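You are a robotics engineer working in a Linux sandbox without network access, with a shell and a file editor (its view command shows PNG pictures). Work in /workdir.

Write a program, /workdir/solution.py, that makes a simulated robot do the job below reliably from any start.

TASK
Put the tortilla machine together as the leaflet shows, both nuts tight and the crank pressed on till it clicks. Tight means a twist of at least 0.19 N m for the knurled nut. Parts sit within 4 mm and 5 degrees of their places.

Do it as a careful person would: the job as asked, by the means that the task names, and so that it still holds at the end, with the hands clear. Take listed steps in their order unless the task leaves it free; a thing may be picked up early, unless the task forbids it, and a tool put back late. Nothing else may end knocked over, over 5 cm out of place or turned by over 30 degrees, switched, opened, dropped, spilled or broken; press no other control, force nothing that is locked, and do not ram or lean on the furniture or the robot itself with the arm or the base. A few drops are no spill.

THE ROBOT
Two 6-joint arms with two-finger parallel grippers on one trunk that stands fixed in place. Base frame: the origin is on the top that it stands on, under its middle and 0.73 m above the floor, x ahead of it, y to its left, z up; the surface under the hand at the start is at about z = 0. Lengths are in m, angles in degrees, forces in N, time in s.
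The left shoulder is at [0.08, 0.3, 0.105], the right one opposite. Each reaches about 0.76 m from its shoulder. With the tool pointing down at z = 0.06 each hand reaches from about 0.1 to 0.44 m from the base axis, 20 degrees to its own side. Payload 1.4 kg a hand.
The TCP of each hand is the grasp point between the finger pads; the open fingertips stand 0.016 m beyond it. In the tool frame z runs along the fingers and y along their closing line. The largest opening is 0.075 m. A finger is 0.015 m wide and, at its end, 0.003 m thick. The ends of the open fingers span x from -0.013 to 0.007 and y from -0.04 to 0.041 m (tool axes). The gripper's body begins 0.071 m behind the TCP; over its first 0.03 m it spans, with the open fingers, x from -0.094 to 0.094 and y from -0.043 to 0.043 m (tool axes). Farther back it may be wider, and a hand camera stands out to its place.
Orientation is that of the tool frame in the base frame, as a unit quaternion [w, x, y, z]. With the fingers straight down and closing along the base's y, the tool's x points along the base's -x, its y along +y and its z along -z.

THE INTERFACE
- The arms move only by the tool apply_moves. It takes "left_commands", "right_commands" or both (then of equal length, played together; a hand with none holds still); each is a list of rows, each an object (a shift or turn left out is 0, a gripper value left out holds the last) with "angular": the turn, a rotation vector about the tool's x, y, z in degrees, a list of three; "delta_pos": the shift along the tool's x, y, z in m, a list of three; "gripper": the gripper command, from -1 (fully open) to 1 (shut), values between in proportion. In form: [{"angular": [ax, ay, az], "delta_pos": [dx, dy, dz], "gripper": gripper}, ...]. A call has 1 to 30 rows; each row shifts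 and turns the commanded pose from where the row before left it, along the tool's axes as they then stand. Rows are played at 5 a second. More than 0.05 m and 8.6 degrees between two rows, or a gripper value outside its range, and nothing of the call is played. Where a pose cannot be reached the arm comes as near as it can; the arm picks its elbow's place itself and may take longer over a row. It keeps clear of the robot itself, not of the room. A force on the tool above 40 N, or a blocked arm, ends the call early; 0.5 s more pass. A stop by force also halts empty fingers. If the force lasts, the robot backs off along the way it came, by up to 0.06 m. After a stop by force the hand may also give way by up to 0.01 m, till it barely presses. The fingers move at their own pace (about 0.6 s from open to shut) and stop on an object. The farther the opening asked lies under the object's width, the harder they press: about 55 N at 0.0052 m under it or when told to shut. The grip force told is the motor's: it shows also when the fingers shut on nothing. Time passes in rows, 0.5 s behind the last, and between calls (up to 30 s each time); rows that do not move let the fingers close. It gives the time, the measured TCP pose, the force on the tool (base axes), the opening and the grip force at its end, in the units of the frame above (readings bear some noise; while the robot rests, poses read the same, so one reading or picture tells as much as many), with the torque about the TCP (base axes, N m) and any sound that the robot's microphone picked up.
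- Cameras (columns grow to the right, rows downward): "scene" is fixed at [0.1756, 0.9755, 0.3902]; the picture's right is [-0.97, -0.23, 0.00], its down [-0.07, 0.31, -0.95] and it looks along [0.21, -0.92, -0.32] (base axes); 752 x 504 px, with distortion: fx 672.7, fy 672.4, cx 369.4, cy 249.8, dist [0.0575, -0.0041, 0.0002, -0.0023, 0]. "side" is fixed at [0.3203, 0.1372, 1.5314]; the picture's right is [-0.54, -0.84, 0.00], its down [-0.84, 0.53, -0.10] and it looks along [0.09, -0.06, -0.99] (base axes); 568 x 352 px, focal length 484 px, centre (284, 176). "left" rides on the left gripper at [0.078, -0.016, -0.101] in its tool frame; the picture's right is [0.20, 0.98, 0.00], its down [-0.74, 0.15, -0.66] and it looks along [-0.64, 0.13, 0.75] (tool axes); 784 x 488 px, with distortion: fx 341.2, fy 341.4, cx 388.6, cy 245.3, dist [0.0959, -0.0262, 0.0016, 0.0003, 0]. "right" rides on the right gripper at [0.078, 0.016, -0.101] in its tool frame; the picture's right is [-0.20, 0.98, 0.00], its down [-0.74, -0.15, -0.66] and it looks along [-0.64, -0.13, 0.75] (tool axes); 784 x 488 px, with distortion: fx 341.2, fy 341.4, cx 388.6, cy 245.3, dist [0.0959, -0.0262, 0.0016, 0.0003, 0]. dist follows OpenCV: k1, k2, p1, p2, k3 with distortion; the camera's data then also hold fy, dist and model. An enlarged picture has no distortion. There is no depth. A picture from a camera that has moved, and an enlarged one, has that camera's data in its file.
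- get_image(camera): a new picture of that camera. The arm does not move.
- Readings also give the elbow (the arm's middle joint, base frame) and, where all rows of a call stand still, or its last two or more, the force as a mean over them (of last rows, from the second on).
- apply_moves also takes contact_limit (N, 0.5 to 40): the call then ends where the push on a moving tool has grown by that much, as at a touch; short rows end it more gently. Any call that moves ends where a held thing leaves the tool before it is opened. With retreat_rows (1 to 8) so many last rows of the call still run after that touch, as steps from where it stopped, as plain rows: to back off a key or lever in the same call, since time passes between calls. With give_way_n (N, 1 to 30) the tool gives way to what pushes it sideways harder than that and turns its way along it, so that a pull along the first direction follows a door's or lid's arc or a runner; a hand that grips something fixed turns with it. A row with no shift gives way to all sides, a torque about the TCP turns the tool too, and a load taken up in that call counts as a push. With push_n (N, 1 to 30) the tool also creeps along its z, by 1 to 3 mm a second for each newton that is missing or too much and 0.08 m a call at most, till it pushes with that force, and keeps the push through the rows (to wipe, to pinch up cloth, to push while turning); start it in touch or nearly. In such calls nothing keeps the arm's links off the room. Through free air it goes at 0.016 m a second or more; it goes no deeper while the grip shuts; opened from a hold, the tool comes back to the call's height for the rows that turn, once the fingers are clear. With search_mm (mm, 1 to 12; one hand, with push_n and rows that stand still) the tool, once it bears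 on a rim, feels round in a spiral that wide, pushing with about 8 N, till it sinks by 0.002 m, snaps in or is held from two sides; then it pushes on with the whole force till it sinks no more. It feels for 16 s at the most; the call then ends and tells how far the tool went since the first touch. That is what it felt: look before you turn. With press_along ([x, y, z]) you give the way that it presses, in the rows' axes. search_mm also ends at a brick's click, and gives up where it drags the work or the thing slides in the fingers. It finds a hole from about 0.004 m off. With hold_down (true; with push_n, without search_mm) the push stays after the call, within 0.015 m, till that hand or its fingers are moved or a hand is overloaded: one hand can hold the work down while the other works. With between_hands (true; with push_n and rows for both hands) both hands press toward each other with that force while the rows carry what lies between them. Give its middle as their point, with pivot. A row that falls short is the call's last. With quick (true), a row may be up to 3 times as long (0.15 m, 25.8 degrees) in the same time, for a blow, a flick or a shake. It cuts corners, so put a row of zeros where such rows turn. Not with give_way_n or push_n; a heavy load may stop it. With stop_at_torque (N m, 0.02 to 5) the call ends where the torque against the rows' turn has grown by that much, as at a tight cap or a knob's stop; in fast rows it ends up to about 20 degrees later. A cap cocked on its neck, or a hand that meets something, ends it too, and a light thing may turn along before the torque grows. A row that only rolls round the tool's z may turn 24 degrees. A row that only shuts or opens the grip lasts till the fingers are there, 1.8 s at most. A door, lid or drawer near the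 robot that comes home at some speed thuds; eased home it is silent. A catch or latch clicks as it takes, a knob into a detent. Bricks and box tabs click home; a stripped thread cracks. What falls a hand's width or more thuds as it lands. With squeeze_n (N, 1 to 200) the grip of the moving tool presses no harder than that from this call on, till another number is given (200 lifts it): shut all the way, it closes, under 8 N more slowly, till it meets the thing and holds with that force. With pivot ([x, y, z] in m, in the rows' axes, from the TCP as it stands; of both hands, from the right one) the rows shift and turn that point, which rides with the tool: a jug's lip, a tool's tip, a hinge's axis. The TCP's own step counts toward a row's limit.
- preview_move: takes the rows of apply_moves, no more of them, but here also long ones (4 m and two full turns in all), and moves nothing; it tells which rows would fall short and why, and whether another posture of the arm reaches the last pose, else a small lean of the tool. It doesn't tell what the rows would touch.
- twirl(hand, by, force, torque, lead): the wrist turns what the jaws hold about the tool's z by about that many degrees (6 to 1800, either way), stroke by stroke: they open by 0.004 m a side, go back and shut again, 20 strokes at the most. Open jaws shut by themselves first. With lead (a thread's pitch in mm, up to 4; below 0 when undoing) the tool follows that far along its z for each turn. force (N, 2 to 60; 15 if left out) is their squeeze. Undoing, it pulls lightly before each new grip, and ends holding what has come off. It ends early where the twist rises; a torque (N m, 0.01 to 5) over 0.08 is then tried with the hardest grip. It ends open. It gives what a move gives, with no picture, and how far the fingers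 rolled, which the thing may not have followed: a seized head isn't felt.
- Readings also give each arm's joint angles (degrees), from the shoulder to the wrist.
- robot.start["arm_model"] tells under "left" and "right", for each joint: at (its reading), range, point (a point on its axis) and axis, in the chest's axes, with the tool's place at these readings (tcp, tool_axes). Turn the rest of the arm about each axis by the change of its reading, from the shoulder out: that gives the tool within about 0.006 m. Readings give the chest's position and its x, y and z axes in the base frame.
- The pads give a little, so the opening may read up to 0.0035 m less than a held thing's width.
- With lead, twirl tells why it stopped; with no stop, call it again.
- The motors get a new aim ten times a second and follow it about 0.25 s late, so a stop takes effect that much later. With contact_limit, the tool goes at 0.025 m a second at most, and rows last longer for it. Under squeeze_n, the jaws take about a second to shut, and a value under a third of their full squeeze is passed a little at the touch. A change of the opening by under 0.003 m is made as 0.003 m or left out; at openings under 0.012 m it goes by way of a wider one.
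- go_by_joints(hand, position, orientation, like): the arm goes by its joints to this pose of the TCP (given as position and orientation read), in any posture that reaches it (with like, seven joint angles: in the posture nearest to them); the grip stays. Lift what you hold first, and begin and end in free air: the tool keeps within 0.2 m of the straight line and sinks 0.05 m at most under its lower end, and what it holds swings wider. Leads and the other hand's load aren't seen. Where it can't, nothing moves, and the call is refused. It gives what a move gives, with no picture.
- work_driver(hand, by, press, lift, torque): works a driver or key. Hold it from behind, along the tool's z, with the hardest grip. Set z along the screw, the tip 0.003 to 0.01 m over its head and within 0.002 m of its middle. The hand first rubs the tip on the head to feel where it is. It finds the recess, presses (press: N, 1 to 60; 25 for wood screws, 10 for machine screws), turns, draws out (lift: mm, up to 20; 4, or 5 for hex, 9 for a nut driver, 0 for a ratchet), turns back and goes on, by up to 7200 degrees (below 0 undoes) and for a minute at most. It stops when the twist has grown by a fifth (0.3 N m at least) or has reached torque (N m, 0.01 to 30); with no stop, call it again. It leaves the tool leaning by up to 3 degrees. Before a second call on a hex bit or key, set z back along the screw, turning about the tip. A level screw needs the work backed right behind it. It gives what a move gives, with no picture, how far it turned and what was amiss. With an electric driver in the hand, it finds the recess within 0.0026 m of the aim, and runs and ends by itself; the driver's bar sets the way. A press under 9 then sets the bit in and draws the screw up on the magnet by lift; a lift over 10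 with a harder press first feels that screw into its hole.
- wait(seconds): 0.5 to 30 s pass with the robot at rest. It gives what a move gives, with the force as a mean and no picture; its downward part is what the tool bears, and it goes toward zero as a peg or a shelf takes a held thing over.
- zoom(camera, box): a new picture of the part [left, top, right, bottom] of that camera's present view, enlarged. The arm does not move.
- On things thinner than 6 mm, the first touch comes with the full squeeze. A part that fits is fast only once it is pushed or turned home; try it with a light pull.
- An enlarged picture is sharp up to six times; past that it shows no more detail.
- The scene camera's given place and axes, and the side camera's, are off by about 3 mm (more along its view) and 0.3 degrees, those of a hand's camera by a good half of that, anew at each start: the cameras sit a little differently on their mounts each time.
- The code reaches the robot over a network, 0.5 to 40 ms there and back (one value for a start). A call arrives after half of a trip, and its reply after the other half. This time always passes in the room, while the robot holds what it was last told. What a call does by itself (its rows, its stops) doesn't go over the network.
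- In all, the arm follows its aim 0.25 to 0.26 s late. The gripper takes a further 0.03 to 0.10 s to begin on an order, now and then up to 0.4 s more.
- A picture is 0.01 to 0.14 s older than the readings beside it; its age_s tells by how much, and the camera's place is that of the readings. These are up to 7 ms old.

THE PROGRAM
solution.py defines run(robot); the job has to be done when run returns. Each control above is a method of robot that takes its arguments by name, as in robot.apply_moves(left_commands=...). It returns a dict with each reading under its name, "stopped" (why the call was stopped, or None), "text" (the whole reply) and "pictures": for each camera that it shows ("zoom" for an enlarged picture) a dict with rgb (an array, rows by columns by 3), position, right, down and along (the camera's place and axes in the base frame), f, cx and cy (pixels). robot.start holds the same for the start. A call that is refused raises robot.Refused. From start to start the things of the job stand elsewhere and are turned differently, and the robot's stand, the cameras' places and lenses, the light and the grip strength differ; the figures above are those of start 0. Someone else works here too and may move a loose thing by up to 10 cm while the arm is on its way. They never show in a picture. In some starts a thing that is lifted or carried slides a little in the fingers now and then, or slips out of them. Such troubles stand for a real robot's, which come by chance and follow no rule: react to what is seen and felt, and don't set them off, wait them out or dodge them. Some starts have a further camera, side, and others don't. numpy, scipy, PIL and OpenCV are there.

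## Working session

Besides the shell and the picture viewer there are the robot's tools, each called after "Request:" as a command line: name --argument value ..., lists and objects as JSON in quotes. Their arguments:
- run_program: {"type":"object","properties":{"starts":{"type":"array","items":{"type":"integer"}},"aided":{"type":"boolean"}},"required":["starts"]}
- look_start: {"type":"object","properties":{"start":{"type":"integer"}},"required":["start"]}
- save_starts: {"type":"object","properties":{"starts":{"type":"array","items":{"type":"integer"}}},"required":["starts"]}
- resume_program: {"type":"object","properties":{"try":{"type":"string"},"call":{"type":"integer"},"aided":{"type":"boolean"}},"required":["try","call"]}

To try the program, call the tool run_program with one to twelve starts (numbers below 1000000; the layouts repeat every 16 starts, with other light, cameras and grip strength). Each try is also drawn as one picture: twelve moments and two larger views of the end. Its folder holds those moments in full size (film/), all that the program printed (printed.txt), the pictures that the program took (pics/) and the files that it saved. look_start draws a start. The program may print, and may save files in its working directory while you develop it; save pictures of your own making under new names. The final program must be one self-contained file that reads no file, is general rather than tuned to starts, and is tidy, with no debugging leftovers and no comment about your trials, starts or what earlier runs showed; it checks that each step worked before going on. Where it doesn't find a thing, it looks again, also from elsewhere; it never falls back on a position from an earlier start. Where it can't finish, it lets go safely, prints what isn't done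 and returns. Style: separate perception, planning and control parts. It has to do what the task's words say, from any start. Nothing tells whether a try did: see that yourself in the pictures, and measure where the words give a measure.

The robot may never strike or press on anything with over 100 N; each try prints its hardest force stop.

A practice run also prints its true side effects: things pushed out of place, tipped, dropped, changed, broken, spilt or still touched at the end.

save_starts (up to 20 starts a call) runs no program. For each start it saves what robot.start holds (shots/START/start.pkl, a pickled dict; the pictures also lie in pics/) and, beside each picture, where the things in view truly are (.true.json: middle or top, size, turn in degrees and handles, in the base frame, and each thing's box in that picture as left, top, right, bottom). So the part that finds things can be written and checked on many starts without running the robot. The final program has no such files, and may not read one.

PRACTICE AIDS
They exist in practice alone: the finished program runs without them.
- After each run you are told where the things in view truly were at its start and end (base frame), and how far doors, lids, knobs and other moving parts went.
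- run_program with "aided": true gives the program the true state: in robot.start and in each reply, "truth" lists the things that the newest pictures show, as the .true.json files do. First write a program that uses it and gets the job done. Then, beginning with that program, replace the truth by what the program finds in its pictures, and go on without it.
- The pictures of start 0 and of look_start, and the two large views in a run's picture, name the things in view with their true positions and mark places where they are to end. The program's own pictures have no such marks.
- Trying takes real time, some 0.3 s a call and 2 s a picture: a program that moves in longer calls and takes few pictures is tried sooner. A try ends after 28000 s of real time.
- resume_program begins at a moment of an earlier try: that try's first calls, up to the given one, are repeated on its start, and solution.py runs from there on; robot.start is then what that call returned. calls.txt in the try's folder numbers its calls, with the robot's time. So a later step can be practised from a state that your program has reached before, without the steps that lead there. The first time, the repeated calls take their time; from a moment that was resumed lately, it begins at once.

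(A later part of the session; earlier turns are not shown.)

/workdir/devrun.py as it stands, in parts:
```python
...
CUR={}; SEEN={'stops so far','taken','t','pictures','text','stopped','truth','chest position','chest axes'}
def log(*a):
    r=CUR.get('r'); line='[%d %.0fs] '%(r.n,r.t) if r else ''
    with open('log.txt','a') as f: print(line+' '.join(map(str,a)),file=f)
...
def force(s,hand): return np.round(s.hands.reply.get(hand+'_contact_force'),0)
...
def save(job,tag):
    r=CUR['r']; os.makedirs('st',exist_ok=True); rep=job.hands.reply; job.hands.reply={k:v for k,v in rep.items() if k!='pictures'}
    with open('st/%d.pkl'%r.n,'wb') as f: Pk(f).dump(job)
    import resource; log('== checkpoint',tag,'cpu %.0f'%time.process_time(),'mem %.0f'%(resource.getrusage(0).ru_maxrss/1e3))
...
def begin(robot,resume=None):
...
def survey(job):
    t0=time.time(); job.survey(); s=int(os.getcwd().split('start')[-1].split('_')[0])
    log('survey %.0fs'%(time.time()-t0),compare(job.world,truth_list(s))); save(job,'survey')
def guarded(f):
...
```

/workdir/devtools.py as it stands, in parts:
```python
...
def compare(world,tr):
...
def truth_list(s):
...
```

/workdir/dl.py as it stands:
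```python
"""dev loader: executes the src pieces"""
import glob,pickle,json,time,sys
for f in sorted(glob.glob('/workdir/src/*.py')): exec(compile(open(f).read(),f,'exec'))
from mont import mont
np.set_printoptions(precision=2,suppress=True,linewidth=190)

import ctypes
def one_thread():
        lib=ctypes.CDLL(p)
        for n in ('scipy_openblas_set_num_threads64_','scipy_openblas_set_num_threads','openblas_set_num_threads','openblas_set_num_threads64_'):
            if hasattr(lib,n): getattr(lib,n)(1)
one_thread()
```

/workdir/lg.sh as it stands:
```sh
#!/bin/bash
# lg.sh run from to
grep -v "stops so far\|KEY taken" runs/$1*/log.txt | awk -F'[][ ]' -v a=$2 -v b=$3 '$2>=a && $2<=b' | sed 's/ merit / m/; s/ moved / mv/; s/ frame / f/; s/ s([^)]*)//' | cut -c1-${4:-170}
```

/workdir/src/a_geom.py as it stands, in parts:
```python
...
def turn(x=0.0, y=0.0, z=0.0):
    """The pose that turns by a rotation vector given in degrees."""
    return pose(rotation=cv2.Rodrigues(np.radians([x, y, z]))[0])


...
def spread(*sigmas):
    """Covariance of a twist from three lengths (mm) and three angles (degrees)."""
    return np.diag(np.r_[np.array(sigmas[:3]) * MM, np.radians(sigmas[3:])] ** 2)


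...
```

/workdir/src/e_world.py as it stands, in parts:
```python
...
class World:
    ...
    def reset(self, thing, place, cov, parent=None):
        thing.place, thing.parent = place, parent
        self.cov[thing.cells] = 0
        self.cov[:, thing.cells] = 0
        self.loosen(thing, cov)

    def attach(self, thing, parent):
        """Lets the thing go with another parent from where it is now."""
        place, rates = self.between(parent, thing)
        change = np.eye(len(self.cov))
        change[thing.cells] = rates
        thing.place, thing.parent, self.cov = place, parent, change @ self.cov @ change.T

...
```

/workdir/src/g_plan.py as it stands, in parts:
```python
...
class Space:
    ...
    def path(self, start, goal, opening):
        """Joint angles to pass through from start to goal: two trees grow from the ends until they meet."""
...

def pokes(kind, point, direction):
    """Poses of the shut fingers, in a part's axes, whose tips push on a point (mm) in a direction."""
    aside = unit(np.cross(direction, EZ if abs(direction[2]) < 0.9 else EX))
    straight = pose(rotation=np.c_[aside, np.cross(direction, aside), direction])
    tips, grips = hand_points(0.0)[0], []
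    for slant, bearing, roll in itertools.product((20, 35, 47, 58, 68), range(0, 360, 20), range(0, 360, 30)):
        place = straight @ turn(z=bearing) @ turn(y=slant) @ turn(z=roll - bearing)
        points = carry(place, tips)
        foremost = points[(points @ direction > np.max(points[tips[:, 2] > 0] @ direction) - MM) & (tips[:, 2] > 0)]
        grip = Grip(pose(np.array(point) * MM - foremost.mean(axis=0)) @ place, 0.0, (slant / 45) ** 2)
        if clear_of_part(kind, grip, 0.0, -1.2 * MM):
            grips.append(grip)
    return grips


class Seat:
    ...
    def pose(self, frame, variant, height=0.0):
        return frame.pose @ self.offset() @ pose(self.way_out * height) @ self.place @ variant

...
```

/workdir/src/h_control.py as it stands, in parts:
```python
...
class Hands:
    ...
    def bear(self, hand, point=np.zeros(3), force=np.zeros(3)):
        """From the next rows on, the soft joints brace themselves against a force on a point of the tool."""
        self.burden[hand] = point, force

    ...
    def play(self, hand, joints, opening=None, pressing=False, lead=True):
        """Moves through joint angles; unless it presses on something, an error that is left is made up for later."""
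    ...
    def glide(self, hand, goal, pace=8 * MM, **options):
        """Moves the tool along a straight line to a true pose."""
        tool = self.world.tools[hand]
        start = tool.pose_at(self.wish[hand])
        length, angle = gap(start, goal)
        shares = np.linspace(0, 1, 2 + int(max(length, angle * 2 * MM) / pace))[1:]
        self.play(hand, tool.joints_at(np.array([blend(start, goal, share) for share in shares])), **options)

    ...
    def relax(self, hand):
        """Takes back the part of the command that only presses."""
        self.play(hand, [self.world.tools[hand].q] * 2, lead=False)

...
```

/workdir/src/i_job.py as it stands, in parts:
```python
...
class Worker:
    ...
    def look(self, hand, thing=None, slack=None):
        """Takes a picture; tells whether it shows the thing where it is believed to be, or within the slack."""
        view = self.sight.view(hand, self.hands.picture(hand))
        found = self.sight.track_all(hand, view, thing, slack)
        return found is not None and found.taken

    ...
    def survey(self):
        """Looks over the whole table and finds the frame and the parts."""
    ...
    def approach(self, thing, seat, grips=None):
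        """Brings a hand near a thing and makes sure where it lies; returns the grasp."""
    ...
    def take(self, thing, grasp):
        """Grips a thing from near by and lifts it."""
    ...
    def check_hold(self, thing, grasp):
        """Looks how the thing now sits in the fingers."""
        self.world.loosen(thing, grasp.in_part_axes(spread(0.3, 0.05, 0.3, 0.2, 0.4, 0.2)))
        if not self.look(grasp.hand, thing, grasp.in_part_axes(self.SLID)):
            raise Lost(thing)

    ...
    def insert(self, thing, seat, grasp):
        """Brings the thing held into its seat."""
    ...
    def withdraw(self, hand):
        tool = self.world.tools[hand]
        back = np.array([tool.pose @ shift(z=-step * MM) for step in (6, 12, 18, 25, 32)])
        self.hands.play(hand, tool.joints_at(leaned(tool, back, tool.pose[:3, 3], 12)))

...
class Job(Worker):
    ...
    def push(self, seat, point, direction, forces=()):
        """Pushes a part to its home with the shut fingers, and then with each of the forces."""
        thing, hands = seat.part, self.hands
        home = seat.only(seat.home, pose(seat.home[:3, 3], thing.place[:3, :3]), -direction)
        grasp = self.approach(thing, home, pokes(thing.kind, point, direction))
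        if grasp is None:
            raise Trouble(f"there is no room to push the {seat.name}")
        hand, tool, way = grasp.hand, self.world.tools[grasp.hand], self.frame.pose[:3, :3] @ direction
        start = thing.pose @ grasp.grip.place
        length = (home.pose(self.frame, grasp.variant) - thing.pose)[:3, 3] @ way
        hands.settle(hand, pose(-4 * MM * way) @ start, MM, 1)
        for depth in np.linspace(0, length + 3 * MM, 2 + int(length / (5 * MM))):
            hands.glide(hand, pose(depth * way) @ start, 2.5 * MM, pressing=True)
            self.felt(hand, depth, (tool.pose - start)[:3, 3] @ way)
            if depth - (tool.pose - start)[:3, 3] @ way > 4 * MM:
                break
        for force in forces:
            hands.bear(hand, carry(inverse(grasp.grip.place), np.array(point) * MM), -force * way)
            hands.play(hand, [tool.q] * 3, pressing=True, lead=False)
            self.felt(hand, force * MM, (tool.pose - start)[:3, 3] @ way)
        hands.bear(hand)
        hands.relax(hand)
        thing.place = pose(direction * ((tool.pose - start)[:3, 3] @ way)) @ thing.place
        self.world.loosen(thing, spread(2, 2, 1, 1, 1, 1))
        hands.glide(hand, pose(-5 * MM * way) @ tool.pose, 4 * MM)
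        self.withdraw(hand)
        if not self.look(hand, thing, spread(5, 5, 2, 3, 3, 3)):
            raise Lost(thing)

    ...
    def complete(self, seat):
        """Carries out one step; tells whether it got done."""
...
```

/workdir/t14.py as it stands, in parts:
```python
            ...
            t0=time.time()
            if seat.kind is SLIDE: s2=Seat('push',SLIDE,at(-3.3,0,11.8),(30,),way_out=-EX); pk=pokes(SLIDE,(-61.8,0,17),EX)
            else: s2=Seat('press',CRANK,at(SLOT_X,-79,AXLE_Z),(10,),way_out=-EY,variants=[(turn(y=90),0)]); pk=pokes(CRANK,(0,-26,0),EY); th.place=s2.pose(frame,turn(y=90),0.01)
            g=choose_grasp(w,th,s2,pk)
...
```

```bash
cd /workdir; python - <<'E'
p='/workdir/src/g_plan.py'; s=open(p).read()
s=s.replace('''def pokes(kind, point, direction):
    """Poses of the shut fingers, in a part's axes, whose tips push on a point (mm) in a direction."""''','''def pokes(kind, point, direction, force):
    """Poses of the shut fingers, in a part's axes, whose tips push on a point (mm); the harder, the straighter."""''')
s=s.replace("0.0, (slant / 45) ** 2)\n","0.0, (1 + force / 8) * (slant / 45) ** 2)\n")
open(p,'w').write(s)
p='/workdir/src/i_job.py'; s=open(p).read()
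s=s.replace("pokes(thing.kind, point, direction))","pokes(thing.kind, point, direction, max(forces, default=0)))")
open(p,'w').write(s)
p='/workdir/t14.py'; s=open(p).read()
s=s.replace("(-61.8,0,17),EX)","(-61.8,0,17),EX,0)").replace("(0,-26,0),EY)","(0,-26,0),EY,28)")
open(p,'w').write(s)
p='/workdir/devrun.py'; s=open(p).read()
s=s.replace("log('survey %.0fs'%(time.time()-t0),compare(job.world,truth_list(s)))","fy=[t for t in truth_list(s) if 'frame' in t['name']][0]['centre'][1]; log('survey %.0fs'%(time.time()-t0),compare(job.world,truth_list(s)),'rack',None if job.world.rack is None else ((job.world.rack[:2,3]-[0.856,fy-0.368])*1e3).round(),'%.2f'%job.sight.last[0],job.sight.last[2])")
s+='''def true(*names):
    log('   TRUE',[(t['name'].split()[-1],np.round(np.array(t['centre'])*1e3).astype(int).tolist(),t.get('yaw'),t.get('tilt')) for t in CUR['r'].truth or [] if any(n in t['name'] for n in names)])
'''
open(p,'w').write(s)
E
python t14.py 2 4 6 0 crank | cut -c1-150
cat > solution.py <<'E'
import sys; sys.path.insert(0,'/workdir')
from devrun import *
@guarded
def run(robot):
    job=begin(robot); survey(job); CUR['limit']=330
    w,hands=job.world,job.hands
    job.complete(job.seats[0]); save(job,'white')
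    seat=job.seats[-1]; thing=w.all(CRANK)[0]
    grasp=job.approach(thing,seat); job.grasp=grasp; job.take(thing,grasp); job.insert(thing,seat,grasp); save(job,'inserted')
    hand=grasp.hand; tool=w.tools[hand]; true('crank','white','frame')
    for h in np.arange(-2,-19,-2)*MM:
        goal=job.goal(thing,seat,grasp,h); hands.glide(hand,goal,1*MM,pressing=True)
        log(' deeper %.0f lag'%(h*1e3),((tool.pose-goal)[:3,3]*1e3).round(1),force(job,hand),hands.reply[hand+'_wrist_torque'])
    job.look(hand,thing); true('crank','white','frame')
    hands.relax(hand); job.check_hold(thing,grasp); true('crank','white','frame'); save(job,'deep')
    w.attach(thing,job.frame); hands.bear(hand)
    hands.play(hand,[hands.wish[hand]]*4,0.031,pressing=True); job.look(hand); true('crank','white')
    hands.play(hand,[hands.wish[hand]]*4,pressing=True); job.look(hand); true('crank','white')
    job.withdraw(hand); job.look(hand); true('crank','white')
    w.reset(thing,pose(thing.place[:3,3])@turn(y=90),spread(1,3,1,2,8,2),job.frame)
    ok=job.look(hand,thing,spread(2,3,2,3,25,3)); true('crank','white'); save(job,'released')
    if ok:
        seat.part=thing
        job.push(seat,(0,-26,0),EY,(3,6,9,12,15,18,21,24,27)); true('crank','white','frame'); save(job,'pushed')
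E
```

```text
start 2
  crank        r c3.6 rel0.0 w20 at [ 52 -49   9] z [-0.   0.3 -0.9] [ 0.   0.3 -0.9] sl 27 21 room 2.6 9.9 over -109 3 0s
  press        r c5.9 rel0.0 w0 at [ -4 -42   0] z [ 0.   0.8 -0.6] [ 0.   0.8 -0.6] sl 44 45 room 12.0 5.1 over -133  0s
start 4
  crank        r c2.4 rel0.0 w20 at [ 52 -42  10] z [-0. -0. -1.] [ 0. -0. -1.] sl 32 10 room 5.0 12.0 over -115 2 0s
  press        r c5.9 rel0.0 w0 at [ -4 -42   0] z [ 0.   0.8 -0.6] [ 0.   0.8 -0.6] sl 33 34 room 12.0 5.1 over -123  0s
start 6
  crank        r c2.2 rel0.0 w20 at [ 52 -42  10] z [ 0. -0. -1.] [ 0. -0. -1.] sl 23 17 room 5.0 12.0 over -56 3 0s
  press        r c5.9 rel0.0 w0 at [ -4 -42   0] z [ 0.   0.8 -0.6] [ 0.   0.8 -0.6] sl 24 28 room 12.0 5.1 over -122  0s
start 0
  crank        r c3.0 rel0.0 w20 at [ 52 -46  11] z [ 0.   0.3 -0.9] [-0.2  0.3 -0.9] sl 28 12 room 3.9 12.0 over -126 4 0s
  press        r c5.9 rel0.0 w0 at [ -4 -42   0] z [ 0.   0.8 -0.6] [ 0.   0.8 -0.6] sl 36 37 room 12.0 5.1 over -132  0s
```

Request:
run_program --starts '[2,4,6]' --aided true

```text
start 2: the program ran to its end; ended at 230 s after 136 calls; force stops 0; side effects: tm crank is still touched; picture: runs/022_start2/film.png
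truly, at the start (base frame, m): tortilla machine frame middle [0.325, 0.145, 0.062], turned -90.0 degrees; white roller middle [0.375, 0.453, 0.035], turned -180.0 degrees; blue roller middle [0.295, 0.464, 0.035], turned -180.0 degrees; bearing bar middle [0.44, 0.34, 0.022], turned -90.0 degrees; bearing bar middle [0.44, 0.288, 0.022], turned -90.0 degrees; gear guard middle [0.469, 0.485, 0.058], turned 0.0 degrees; dough hopper middle [0.439, -0.089, 0.034], turned -85.0 degrees; hopper lid middle [0.515, -0.275, 0.024], turned -19.0 degrees; tortilla slide middle [0.312, -0.092, 0.023], turned -85.0 degrees; knurled nut middle [0.345, 0.3, 0.016], turned -90.0 degrees; knurled nut middle [0.227, 0.408, 0.008], turned 83.0 degrees; machine crank middle [0.327, -0.249, 0.018], turned 5.0 degrees; parts board middle [0.374, -0.162, 0.004], turned -85.0 degrees; pot cloth middle [0.656, -0.334, 0.222], its own corners [[0.739, -0.252, 0.134], [0.563, -0.382, 0.12], [0.57, -0.412, 0.143], [0.751, -0.277, 0.127]], 14% lying open; parts board middle [0.38, 0.415, 0.02], turned -90.0 degrees; second towel arm middle [0.657, -0.206, 0.28], turned to 77.0 degrees (shut 0.0, open 122.0)
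truly, at the end (base frame, m): tortilla machine frame middle [0.325, 0.145, 0.062], turned -90.0 degrees; white roller middle [0.349, 0.128, 0.08], turned -180.0 degrees; blue roller middle [0.295, 0.464, 0.035], turned -180.0 degrees; bearing bar middle [0.44, 0.34, 0.022], turned -90.0 degrees; bearing bar middle [0.44, 0.288, 0.022], turned -90.0 degrees; gear guard middle [0.469, 0.485, 0.058], turned 0.0 degrees; dough hopper middle [0.439, -0.089, 0.034], turned -85.0 degrees; hopper lid middle [0.515, -0.275, 0.024], turned -19.0 degrees; tortilla slide middle [0.312, -0.092, 0.023], turned -85.0 degrees; knurled nut middle [0.345, 0.3, 0.016], turned -90.0 degrees; knurled nut middle [0.227, 0.408, 0.008], turned 83.0 degrees; machine crank middle [0.374, 0.0, 0.075], turned 1.0 degrees; parts board middle [0.374, -0.162, 0.004], turned -85.0 degrees; glass cloth middle [0.665, -0.092, 0.151], its own corners [[0.763, -0.155, 0.049], [0.587, -0.017, 0.047], [0.576, -0.029, 0.05], [0.745, -0.17, 0.05]], 13% lying open; parts board middle [0.38, 0.415, 0.02], turned -90.0 degrees; lowest towel arm middle [0.694, -0.115, 0.25], turned to 42.0 degrees (shut 0.0, open 122.0)
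truly, parts that move: second towel arm turns from 0 (shut) to 122 (open) degrees: 77 at the start, 77 to 77 on the way, 77 at the end; lowest towel arm turns from 0 (shut) to 122 (open) degrees: 42 at the start, 42 to 42 on the way, 42 at the end

start 4: the program ran to its end; ended at 240 s after 150 calls; force stops 0; side effects: none; picture: runs/022_start4/film.png
truly, at the start (base frame, m): tortilla machine frame middle [0.325, -0.005, 0.062], turned -90.0 degrees; white roller middle [0.375, 0.303, 0.035], turned -180.0 degrees; blue roller middle [0.295, 0.314, 0.035], turned -180.0 degrees; bearing bar middle [0.44, 0.19, 0.022], turned -90.0 degrees; bearing bar middle [0.44, 0.138, 0.022], turned -90.0 degrees; gear guard middle [0.469, 0.335, 0.058], turned 0.0 degrees; dough hopper middle [0.471, -0.251, 0.034], turned -96.0 degrees; hopper lid middle [0.431, -0.46, 0.025], turned 90.0 degrees; tortilla slide middle [0.345, -0.23, 0.023], turned -96.0 degrees; knurled nut middle [0.446, 0.249, 0.016], turned 143.0 degrees; knurled nut middle [0.236, 0.229, 0.008], turned -120.0 degrees; machine crank middle [0.331, -0.387, 0.018], turned -6.0 degrees; parts board middle [0.38, 0.265, 0.02], turned -90.0 degrees; parts board middle [0.393, -0.31, 0.004], turned -96.0 degrees; tortilla machine leaflet middle [0.62, 0.242, 0.133], turned -90.0 degrees; glass cloth middle [0.665, -0.242, 0.151], its own corners [[0.763, -0.305, 0.049], [0.587, -0.167, 0.047], [0.576, -0.179, 0.05], [0.745, -0.32, 0.05]], 13% lying open
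truly, at the end (base frame, m): tortilla machine frame middle [0.325, -0.005, 0.062], turned -90.0 degrees; white roller middle [0.348, -0.022, 0.08], turned -180.0 degrees; blue roller middle [0.295, 0.314, 0.035], turned -180.0 degrees; bearing bar middle [0.44, 0.19, 0.022], turned -90.0 degrees; bearing bar middle [0.44, 0.138, 0.022], turned -90.0 degrees; gear guard middle [0.469, 0.335, 0.058], turned 0.0 degrees; dough hopper middle [0.471, -0.251, 0.034], turned -96.0 degrees; hopper lid middle [0.431, -0.46, 0.025], turned 90.0 degrees; tortilla slide middle [0.345, -0.23, 0.023], turned -96.0 degrees; knurled nut middle [0.446, 0.249, 0.016], turned 143.0 degrees; knurled nut middle [0.236, 0.229, 0.008], turned -120.0 degrees; machine crank middle [0.366, -0.129, 0.043], turned -160.0 degrees; parts board middle [0.394, -0.31, 0.004], turned -96.0 degrees; parts board middle [0.38, 0.265, 0.02], turned -90.0 degrees; glass cloth middle [0.665, -0.242, 0.151], its own corners [[0.763, -0.305, 0.049], [0.587, -0.167, 0.047], [0.576, -0.179, 0.05], [0.745, -0.32, 0.05]], 13% lying open; lowest towel arm middle [0.694, -0.265, 0.25], turned to 42.0 degrees (shut 0.0, open 122.0)
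truly, parts that move: second towel arm turns from 0 (shut) to 122 (open) degrees: 77 at the start, 77 to 77 on the way, 77 at the end; lowest towel arm turns from 0 (shut) to 122 (open) degrees: 42 at the start, 42 to 42 on the way, 42 at the end
white roller: the white roller is not where it was

start 6: the program ran to its end; ended at 119 s after 66 calls; force stops 0; side effects: none; picture: runs/022_start6/film.png
truly, at the start (base frame, m): tortilla machine frame middle [0.325, -0.055, 0.062], turned -90.0 degrees; white roller middle [0.375, 0.253, 0.035], turned -180.0 degrees; blue roller middle [0.295, 0.264, 0.035], turned -180.0 degrees; bearing bar middle [0.44, 0.14, 0.022], turned -90.0 degrees; bearing bar middle [0.463, 0.06, 0.018], turned -37.0 degrees; gear guard middle [0.469, 0.285, 0.058], turned 0.0 degrees; dough hopper middle [0.509, -0.26, 0.033], turned 93.0 degrees; hopper lid middle [0.488, -0.516, 0.025], turned 171.0 degrees; tortilla slide middle [0.353, -0.321, 0.023], turned -82.0 degrees; knurled nut middle [0.428, 0.274, 0.016], turned 168.0 degrees; knurled nut middle [0.289, 0.1, 0.016], turned -90.0 degrees; machine crank middle [0.378, -0.478, 0.018], turned 8.0 degrees; parts board middle [0.38, 0.215, 0.02], turned -90.0 degrees; parts board middle [0.42, -0.388, 0.004], turned -82.0 degrees; tortilla machine leaflet middle [0.623, 0.184, 0.133], turned -90.0 degrees; glass cloth middle [0.665, -0.292, 0.151], its own corners [[0.763, -0.355, 0.049], [0.587, -0.217, 0.047], [0.576, -0.229, 0.05], [0.745, -0.37, 0.05]], 13% lying open
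truly, at the end (base frame, m): tortilla machine frame middle [0.325, -0.055, 0.062], turned -90.0 degrees; white roller middle [0.349, -0.076, 0.08], turned -180.0 degrees; blue roller middle [0.295, 0.264, 0.035], turned -180.0 degrees; bearing bar middle [0.44, 0.14, 0.022], turned -90.0 degrees; bearing bar middle [0.463, 0.06, 0.018], turned -37.0 degrees; gear guard middle [0.469, 0.285, 0.058], turned 0.0 degrees; dough hopper middle [0.509, -0.26, 0.033], turned 93.0 degrees; hopper lid middle [0.488, -0.516, 0.025], turned 171.0 degrees; tortilla slide middle [0.353, -0.321, 0.023], turned -82.0 degrees; knurled nut middle [0.428, 0.274, 0.016], turned 168.0 degrees; knurled nut middle [0.289, 0.1, 0.016], turned -90.0 degrees; machine crank middle [0.378, -0.478, 0.018], turned 8.0 degrees; parts board middle [0.42, -0.388, 0.004], turned -82.0 degrees; parts board middle [0.38, 0.215, 0.02], turned -90.0 degrees; tortilla machine leaflet middle [0.623, 0.184, 0.133], turned -90.0 degrees; second towel arm middle [0.657, -0.406, 0.28], turned to 77.0 degrees (shut 0.0, open 122.0)
truly, parts that move: second towel arm turns from 0 (shut) to 122 (open) degrees: 77 at the start, 77 to 77 on the way, 77 at the end
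```

```bash
cd /workdir; for s in 2 4 6; do echo == $s; ./lg.sh 022_start$s 0 40 400 | grep survey; ./lg.sh 022_start$s 64 400 200| grep -v "fingers\|look l"; done; tail -12 runs/022_start6/log.txt | cut -c1-200; ./lg.sh 022_start4 40 64
```

```text
== 2
[38 50s] survey 161s f[ 6 -2 -1] 0; whit [ 4 -1  1] 1; blue [  4 -11   2] 1; bar [5 0 0] 0; bar [ 5 -1  0] 0; guard [5 0 0] 1; hopper [ 8 -3 -1] 0; lid [11 -5 -2] 8; slide [ 6 -2  1] 0; nut [ 5 -1 -1] 0; nut [ 5 -1 -3] 0; crank [ 7 -4  1] 1; board [ 8 -4  0] 0; board [ 4 -1  0] 0 rack [17. -9.] 0.36 [0.43 0.43 0.4 ]
[38 50s] == checkpoint survey cpu 53 mem 595
[68 120s] == checkpoint white cpu 57 mem 595
[72 135s]  look r crank m0.63  mv(0.5 -0.1 -0.9|0.0 -0.3 -0.0) at (-27.1 -353.1 18.5|0.6 -0.7 4.5) f-0.00
[74 136s]  look r crank m0.61  mv(0.2 -0.0 -0.0|-0.0 0.3 0.1) at (-26.9 -353.1 18.4|0.5 -0.5 4.6) f-0.00
[74 136s] approach crank right c2.4 rel0.0 w20.0 (52.2 -46.0 10.5|-127.3 127.3 0.0)
[80 145s]  look r crank m0.65  mv(0.5 0.6 1.6|-0.2 1.3 0.3) at (-27.5 -352.8 47.4|0.4 1.1 5.0) f-0.00
[82 149s]  look r crank m0.60  mv(-3.1 -3.1 1.5|-0.4 0.5 0.4) at (17.5 -120.4 78.7|-1.0 -15.0 0.6) f0.83
[86 155s]  look r crank m0.62  mv(-2.4 1.1 -0.4|-0.2 -0.1 -0.2) at (22.1 -104.3 77.1|-0.4 -14.9 -0.3) f0.77
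[89 159s]  look r crank m0.61  mv(-0.2 -0.1 0.3|-0.2 0.1 -0.0) at (24.8 -105.1 76.7|0.1 -14.6 0.4) f0.78
[91 161s]  look r crank m0.61  mv(0.7 -0.5 0.9|-0.0 -0.0 -0.0) at (25.8 -105.8 80.2|-0.0 -14.8 0.5) f0.76
[93 164s]  lower 17.0->-1.0: 13.4 [ -4. -10.  -3.]
[96 173s]  wiggle False
[98 174s]  look r crank m0.62  mv(0.3 -0.5 0.1|-0.1 -0.0 -0.0) at (26.9 -102.1 81.2|-1.2 -15.0 0.3) f0.76
[100 178s]  lookout True [10. -2. 95. 68. 75. 30.]
[103 182s]  look r crank m0.61  mv(-0.4 -0.3 0.3|-0.1 0.0 0.0) at (25.2 -105.5 79.5|-0.2 -14.9 0.7) f0.76
[106 184s]  lower 17.0->-1.0: 12.6 [-0. -2. -0.]
[109 193s]  wiggle False
[111 194s]  look r crank m0.62  mv(1.0 -0.9 0.4|-0.1 -0.1 -0.1) at (24.7 -103.1 78.8|-1.4 -14.4 0.5) f0.79
[115 199s]  look r crank m0.62  mv(-0.5 -0.2 0.9|-0.1 0.1 0.1) at (25.2 -105.1 80.5|0.1 -14.8 0.8) f0.79
[118 202s]  lower 17.0->-1.0: 13.5 [-3. -8. -2.]
[121 210s]  wiggle False
[123 211s]  look r crank m0.59  mv(0.3 -0.3 -0.3|-0.0 -0.0 -0.0) at (26.8 -102.6 77.5|-1.1 -14.8 0.6) f0.77
[127 216s]  look r crank m0.61  mv(-0.2 -0.0 0.5|-0.1 0.0 0.1) at (24.5 -103.9 80.8|0.3 -14.9 0.9) f0.77
[130 219s]  lower 17.0->-1.0: 13.8 [-5. -9. -3.]
[133 228s]  wiggle False
[135 229s]  look r crank m0.60  mv(0.0 -0.0 0.1|0.1 -0.0 -0.0) at (29.0 -103.0 76.3|-0.9 -15.2 0.5) f0.77
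[136 230s] Traceback (most recent call last):
== 4
[38 49s] survey 164s f[-1  1 -1] 0; whit [-5  3  2] 1; blue [-4  2  3] 1; bar [-3  3  0] 2; bar [-2  2 -1] 3; guard [-4  4  0] 1; hopper [-2  0  0] 0; lid [ 0 -2  0] 0; slide [-2  0  1] 0; nut [-3  3  0] 0; nut [-3  2 -1] 0; crank [-1 -1  0] 1; board [-3  3  0] 0; board [-1 -1  0] 0 rack [ 0. 10.] 0.30 [0.47 0.46 0.44]
[38 49s] == checkpoint survey cpu 55 mem 584
[73 141s]  look r white roller m0.76  mv(-1.1 -2.1 0.3|0.0 -0.1 -0.5) at (-148.2 122.1 26.4|-0.2 -0.3 -0.3) f0.62
[75 143s]  look r white roller m0.84  mv(2.0 0.3 -0.1|-0.2 -0.2 0.2) at (-146.2 122.3 26.3|-0.3 -0.5 -0.1) f0.57
[75 143s] approach white roller right c0.2 rel0.0 w46.0 (-0.9 3.0 4.4|-121.0 121.0 -12.7)
[81 151s]  look r white roller m0.82  mv(-1.5 0.6 -1.4|0.8 -0.1 -0.3) at (-147.4 123.9 53.3|0.5 -0.6 -0.3) f0.64
[83 156s]  look r white roller m0.69  mv(0.2 1.1 -0.4|0.2 0.2 0.3) at (25.1 0.7 139.2|0.3 0.4 0.3) f0.71
[87 161s]  look r white roller m0.69  mv(1.2 -1.4 0.6|0.3 -0.1 -0.1) at (25.3 -0.0 113.8|0.4 -0.2 0.3) f0.73
[90 165s]  look r white roller m0.71  mv(-0.1 0.1 -0.0|0.3 0.0 0.1) at (24.1 -1.2 108.0|-0.1 0.2 0.3) f0.75
[93 169s]  look r white roller m0.68  mv(-0.5 0.4 0.2|0.0 -0.1 0.0) at (23.4 1.0 110.6|-0.1 -0.0 -0.0) f0.73
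[100 176s]  lower 31.0->-1.0: 3.7 [2. 5. 0.]
[103 185s]  wiggle False
[105 186s]  look r white roller m0.75  mv(0.0 0.2 -0.3|-0.1 -0.0 0.1) at (23.5 1.1 82.4|0.2 -0.1 0.3) f0.70
[108 189s]  look r white roller m0.88  mv(-0.2 -0.3 -1.0|-0.2 -0.5 -0.0) at (23.3 0.8 81.4|0.0 -0.6 0.3) f0.72
[108 189s] == checkpoint white cpu 66 mem 584
[110 197s]  look r crank m0.63  mv(-0.4 0.2 0.8|0.3 -0.1 0.0) at (-17.3 -335.8 18.1|-0.6 -0.1 -6.2) f-0.00
[112 199s]  look r crank m0.60  mv(0.0 0.0 0.1|0.4 -0.2 -0.0) at (-17.3 -335.7 18.3|-0.3 -0.3 -6.3) f-0.00
[112 199s] approach crank right c2.2 rel0.0 w20.0 (52.2 -46.0 10.5|-127.3 127.3 0.0)
[117 205s]  look r crank m0.64  mv(-0.4 -1.1 -0.4|-0.4 0.9 0.4) at (-17.7 -335.9 45.4|-0.5 0.7 -5.8) f-0.00
[119 210s]  look r crank m0.68  mv(0.4 -0.1 0.7|0.7 0.2 -0.3) at (26.3 -113.8 78.7|-0.4 0.1 0.2) f0.68
[122 213s]  look r crank m0.66  mv(0.7 -1.7 0.2|0.1 0.1 0.0) at (25.6 -104.9 79.5|-0.0 -0.1 0.3) f0.67
[125 218s]  look r crank m0.68  mv(0.2 -0.5 0.1|0.1 0.0 0.0) at (24.7 -104.4 78.7|-0.2 0.0 0.4) f0.71
[129 222s]  lower 17.0->-1.0: 0.9 [-2. -3. -2.]
[131 223s]  look r crank m0.65  mv(0.1 0.8 -0.8|-0.0 -0.1 0.0) at (23.3 -87.3 80.1|-0.2 0.1 0.5) f0.68
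[131 223s] == checkpoint inserted cpu 70 mem 584
[131 223s]    TRUE [('frame', [325, -5, 62], -90.0, 0), ('roller', [348, -22, 80], -180.0, 90), ('crank', [374, -136, 80], 1.0, 90)]
[132 225s]  deeper -2 lag [-1.8 -2.   0.2] [-2. -2. -1.] [0.05, -0.03, 0.02]
[133 226s]  deeper -4 lag [-1.7 -3.3  0.3] [-1. -2. -2.] [0.1, -0.07, 0.09]
[134 227s]  deeper -6 lag [-2.1 -5.2  0.9] [-1. -3. -1.] [0.16, -0.01, 0.12]
[135 228s]  deeper -8 lag [-1.9 -7.2  0.8] [-1. -4. -2.] [0.15, -0.06, 0.12]
[136 229s]  deeper -10 lag [-1.5 -9.1  1.3] [-2. -4. -2.] [0.21, -0.05, 0.19]
[137 230s]  deeper -12 lag [ -1.8 -10.6   1.1] [-2. -5. -2.] [0.21, -0.04, 0.2]
[138 231s]  deeper -14 lag [ -2.1 -12.3   2.1] [-2. -6. -3.] [0.13, -0.11, 0.19]
[139 232s]  deeper -16 lag [ -1.9 -14.1   1.3] [-1. -5. -2.] [0.18, 0.0, 0.19]
[140 233s]  deeper -18 lag [ -1.8 -15.7   1.4] [-0. -6. -1.] [0.22, -0.05, 0.21]
[141 233s]  look r crank m0.62  mv(0.5 -2.6 0.4|-0.3 0.1 -0.0) at (22.7 -87.1 79.7|-3.5 0.7 0.8) f0.59
[141 233s]    TRUE [('frame', [325, -5, 62], -90.0, 0), ('roller', [348, -22, 80], -180.0, 90), ('crank', [374, -136, 82], 1.0, 87)]
[143 234s]  look r crank m0.63  mv(-0.3 1.5 -0.0|0.3 0.1 0.1) at (22.5 -89.8 79.9|-4.1 0.8 1.0) f0.59
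[143 234s]    TRUE [('frame', [325, -5, 62], -90.0, 0), ('roller', [348, -22, 80], 180.0, 90), ('crank', [374, -139, 82], 1.0, 86)]
[143 234s] == checkpoint deep cpu 71 mem 584
[145 236s]    TRUE [('roller', [348, -22, 80], -180.0, 90), ('crank', [366, -129, 43], -160.0, 112)]
[147 238s]    TRUE [('roller', [348, -22, 80], -180.0, 90), ('crank', [366, -129, 43], -160.0, 112)]
[149 239s]    TRUE [('roller', [348, -22, 80], -180.0, 90), ('crank', [366, -129, 43], -160.0, 112)]
[150 239s]  look r crank m0.09 NOT TAKEN mv(-0.0 0.0 0.0|0.0 0.0 0.0) at (22.5 -89.6 79.8|-0.0 90.0 -0.0) f0.55
[150 239s]    TRUE [('roller', [348, -22, 80], -180.0, 90), ('crank', [366, -129, 43], -160.0, 112)]
[150 239s] == checkpoint released cpu 72 mem 584
== 6
[38 50s] survey 171s f[ 3 -3 -1] 0; whit [ 0 -2  2] 1; blue [ 0 -2  3] 1; bar [ 3 -2  0] 1; bar [ 4 -3  0] 10; guard [ 1 -1  1] 0; hopper [ 6 -4 -4] 2; lid [ 6 -8 -1] 2; slide [ 3 -5 -1] 1; nut [ 1 -1  1] 0; nut [ 2 -2  0] 0; crank MISSING; board [36 -2  0] 0 !!!; board [ -4 601   0] 8 !!! rack [  2. -10.] 0.24 [0.5  0.5  0.47]
[38 50s] == checkpoint survey cpu 57 mem 591
[66 119s] == checkpoint white cpu 61 mem 591
[66 119s] Traceback (most recent call last):
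[63 116s]  look l white roller merit 0.56  moved (-0.5 -0.2 0.1|0.4 -0.2 -0.0) at (23.6 -0.4 81.3|0.2 -0.3 0.0) s(0.2 0.2 0.3|0.3 0.7 0.2) frame 0.71
[66 119s]  look l white roller merit 0.70  moved (-0.1 0.2 0.0|0.2 -0.7 0.1) at (23.5 -0.1 81.3|0.4 -1.1 0.1) s(0.2 0.3 0.3|0.3 1.3 0.2) frame 0.71
[66 119s] == checkpoint white cpu 61 mem 591
[66 119s] Traceback (most recent call last):
  File "/workdir/devrun.py", line 93, in run
    try: f(robot)
         ~^^^^^^^
  File "solution.py", line 8, in run
    seat=job.seats[-1]; thing=w.all(CRANK)[0]
                              ~~~~~~~~~~~~^^^
IndexError: list index out of range

[40 85s]  look l white roller m0.76  mv(0.2 -0.0 -0.2|0.0 -0.1 0.1) at (47.8 329.1 37.0|0.4 0.0 0.5) f-0.23
[42 86s]  look l white roller m0.74  mv(0.0 0.0 -0.1|0.0 -0.1 0.0) at (47.8 329.1 36.9|0.4 -0.0 0.5) f-0.00
[42 86s] approach white roller left c0.2 rel0.0 w46.0 (-0.8 7.8 4.0|117.4 115.2 2.0)
[45 92s]  fingers l 0.0 -> 45.4 F 59.5
[47 94s]  look l white roller m0.52  mv(0.2 -0.2 0.3|-0.3 0.5 -0.0) at (48.2 329.2 63.8|0.1 -0.1 0.4) f-0.00
[49 100s]  look l white roller m0.40 NOT TAKEN mv(2.0 0.2 -3.3|0.1 0.3 -0.3) at (27.8 -3.0 136.4|0.1 -0.9 -0.4) f0.68
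[49 100s] PRINT white roller: the white roller is not where it was
[50 101s]  fingers l 0.0 -> 45.1 F 60.1
[52 107s]  look l white roller m0.49  mv(2.2 -1.2 -1.9|0.2 -0.3 0.1) at (-145.8 124.8 37.9|-0.0 -0.3 0.4) f0.63
[55 111s]  look l white roller m0.48  mv(-0.2 0.1 -0.3|0.0 -0.2 0.1) at (-146.4 123.4 38.3|0.4 -0.6 0.2) f0.60
[59 115s]  lower 16.0->-1.0: 0.8 [ 0. -2.  0.]
[61 116s]  look l white roller m0.44  mv(-0.8 -0.4 0.1|0.1 -0.2 -0.2) at (-145.6 122.6 23.9|-0.1 -0.7 -0.2) f0.60
[64 120s]  look l white roller m0.69  mv(0.7 -0.1 -0.3|0.0 1.2 0.2) at (-144.9 122.5 23.6|-0.1 0.5 0.0) f0.63
```

```bash
cd /workdir && wc -l src/*.py && ls runs | tail -30
```

```text
   221 src/a_geom.py
   168 src/b_models.py
    96 src/c_kin.py
   296 src/d_vision.py
   173 src/e_world.py
   265 src/f_sight.py
   429 src/g_plan.py
   124 src/h_control.py
   445 src/i_job.py
  2217 total
013_start10
013_start13
013_start14
013_start15
013_start3
013_start4
013_start5
013_start6
013_start7
013_start9
014_start15
015_start0
015_start10
015_start13
015_start14
015_start6
016_start0
017_start0
018_start0
019_start8
020_start3
020_start6
020_start8
021_start2
021_start4
021_start6
021_start9
022_start2
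022_start4
022_start6
```

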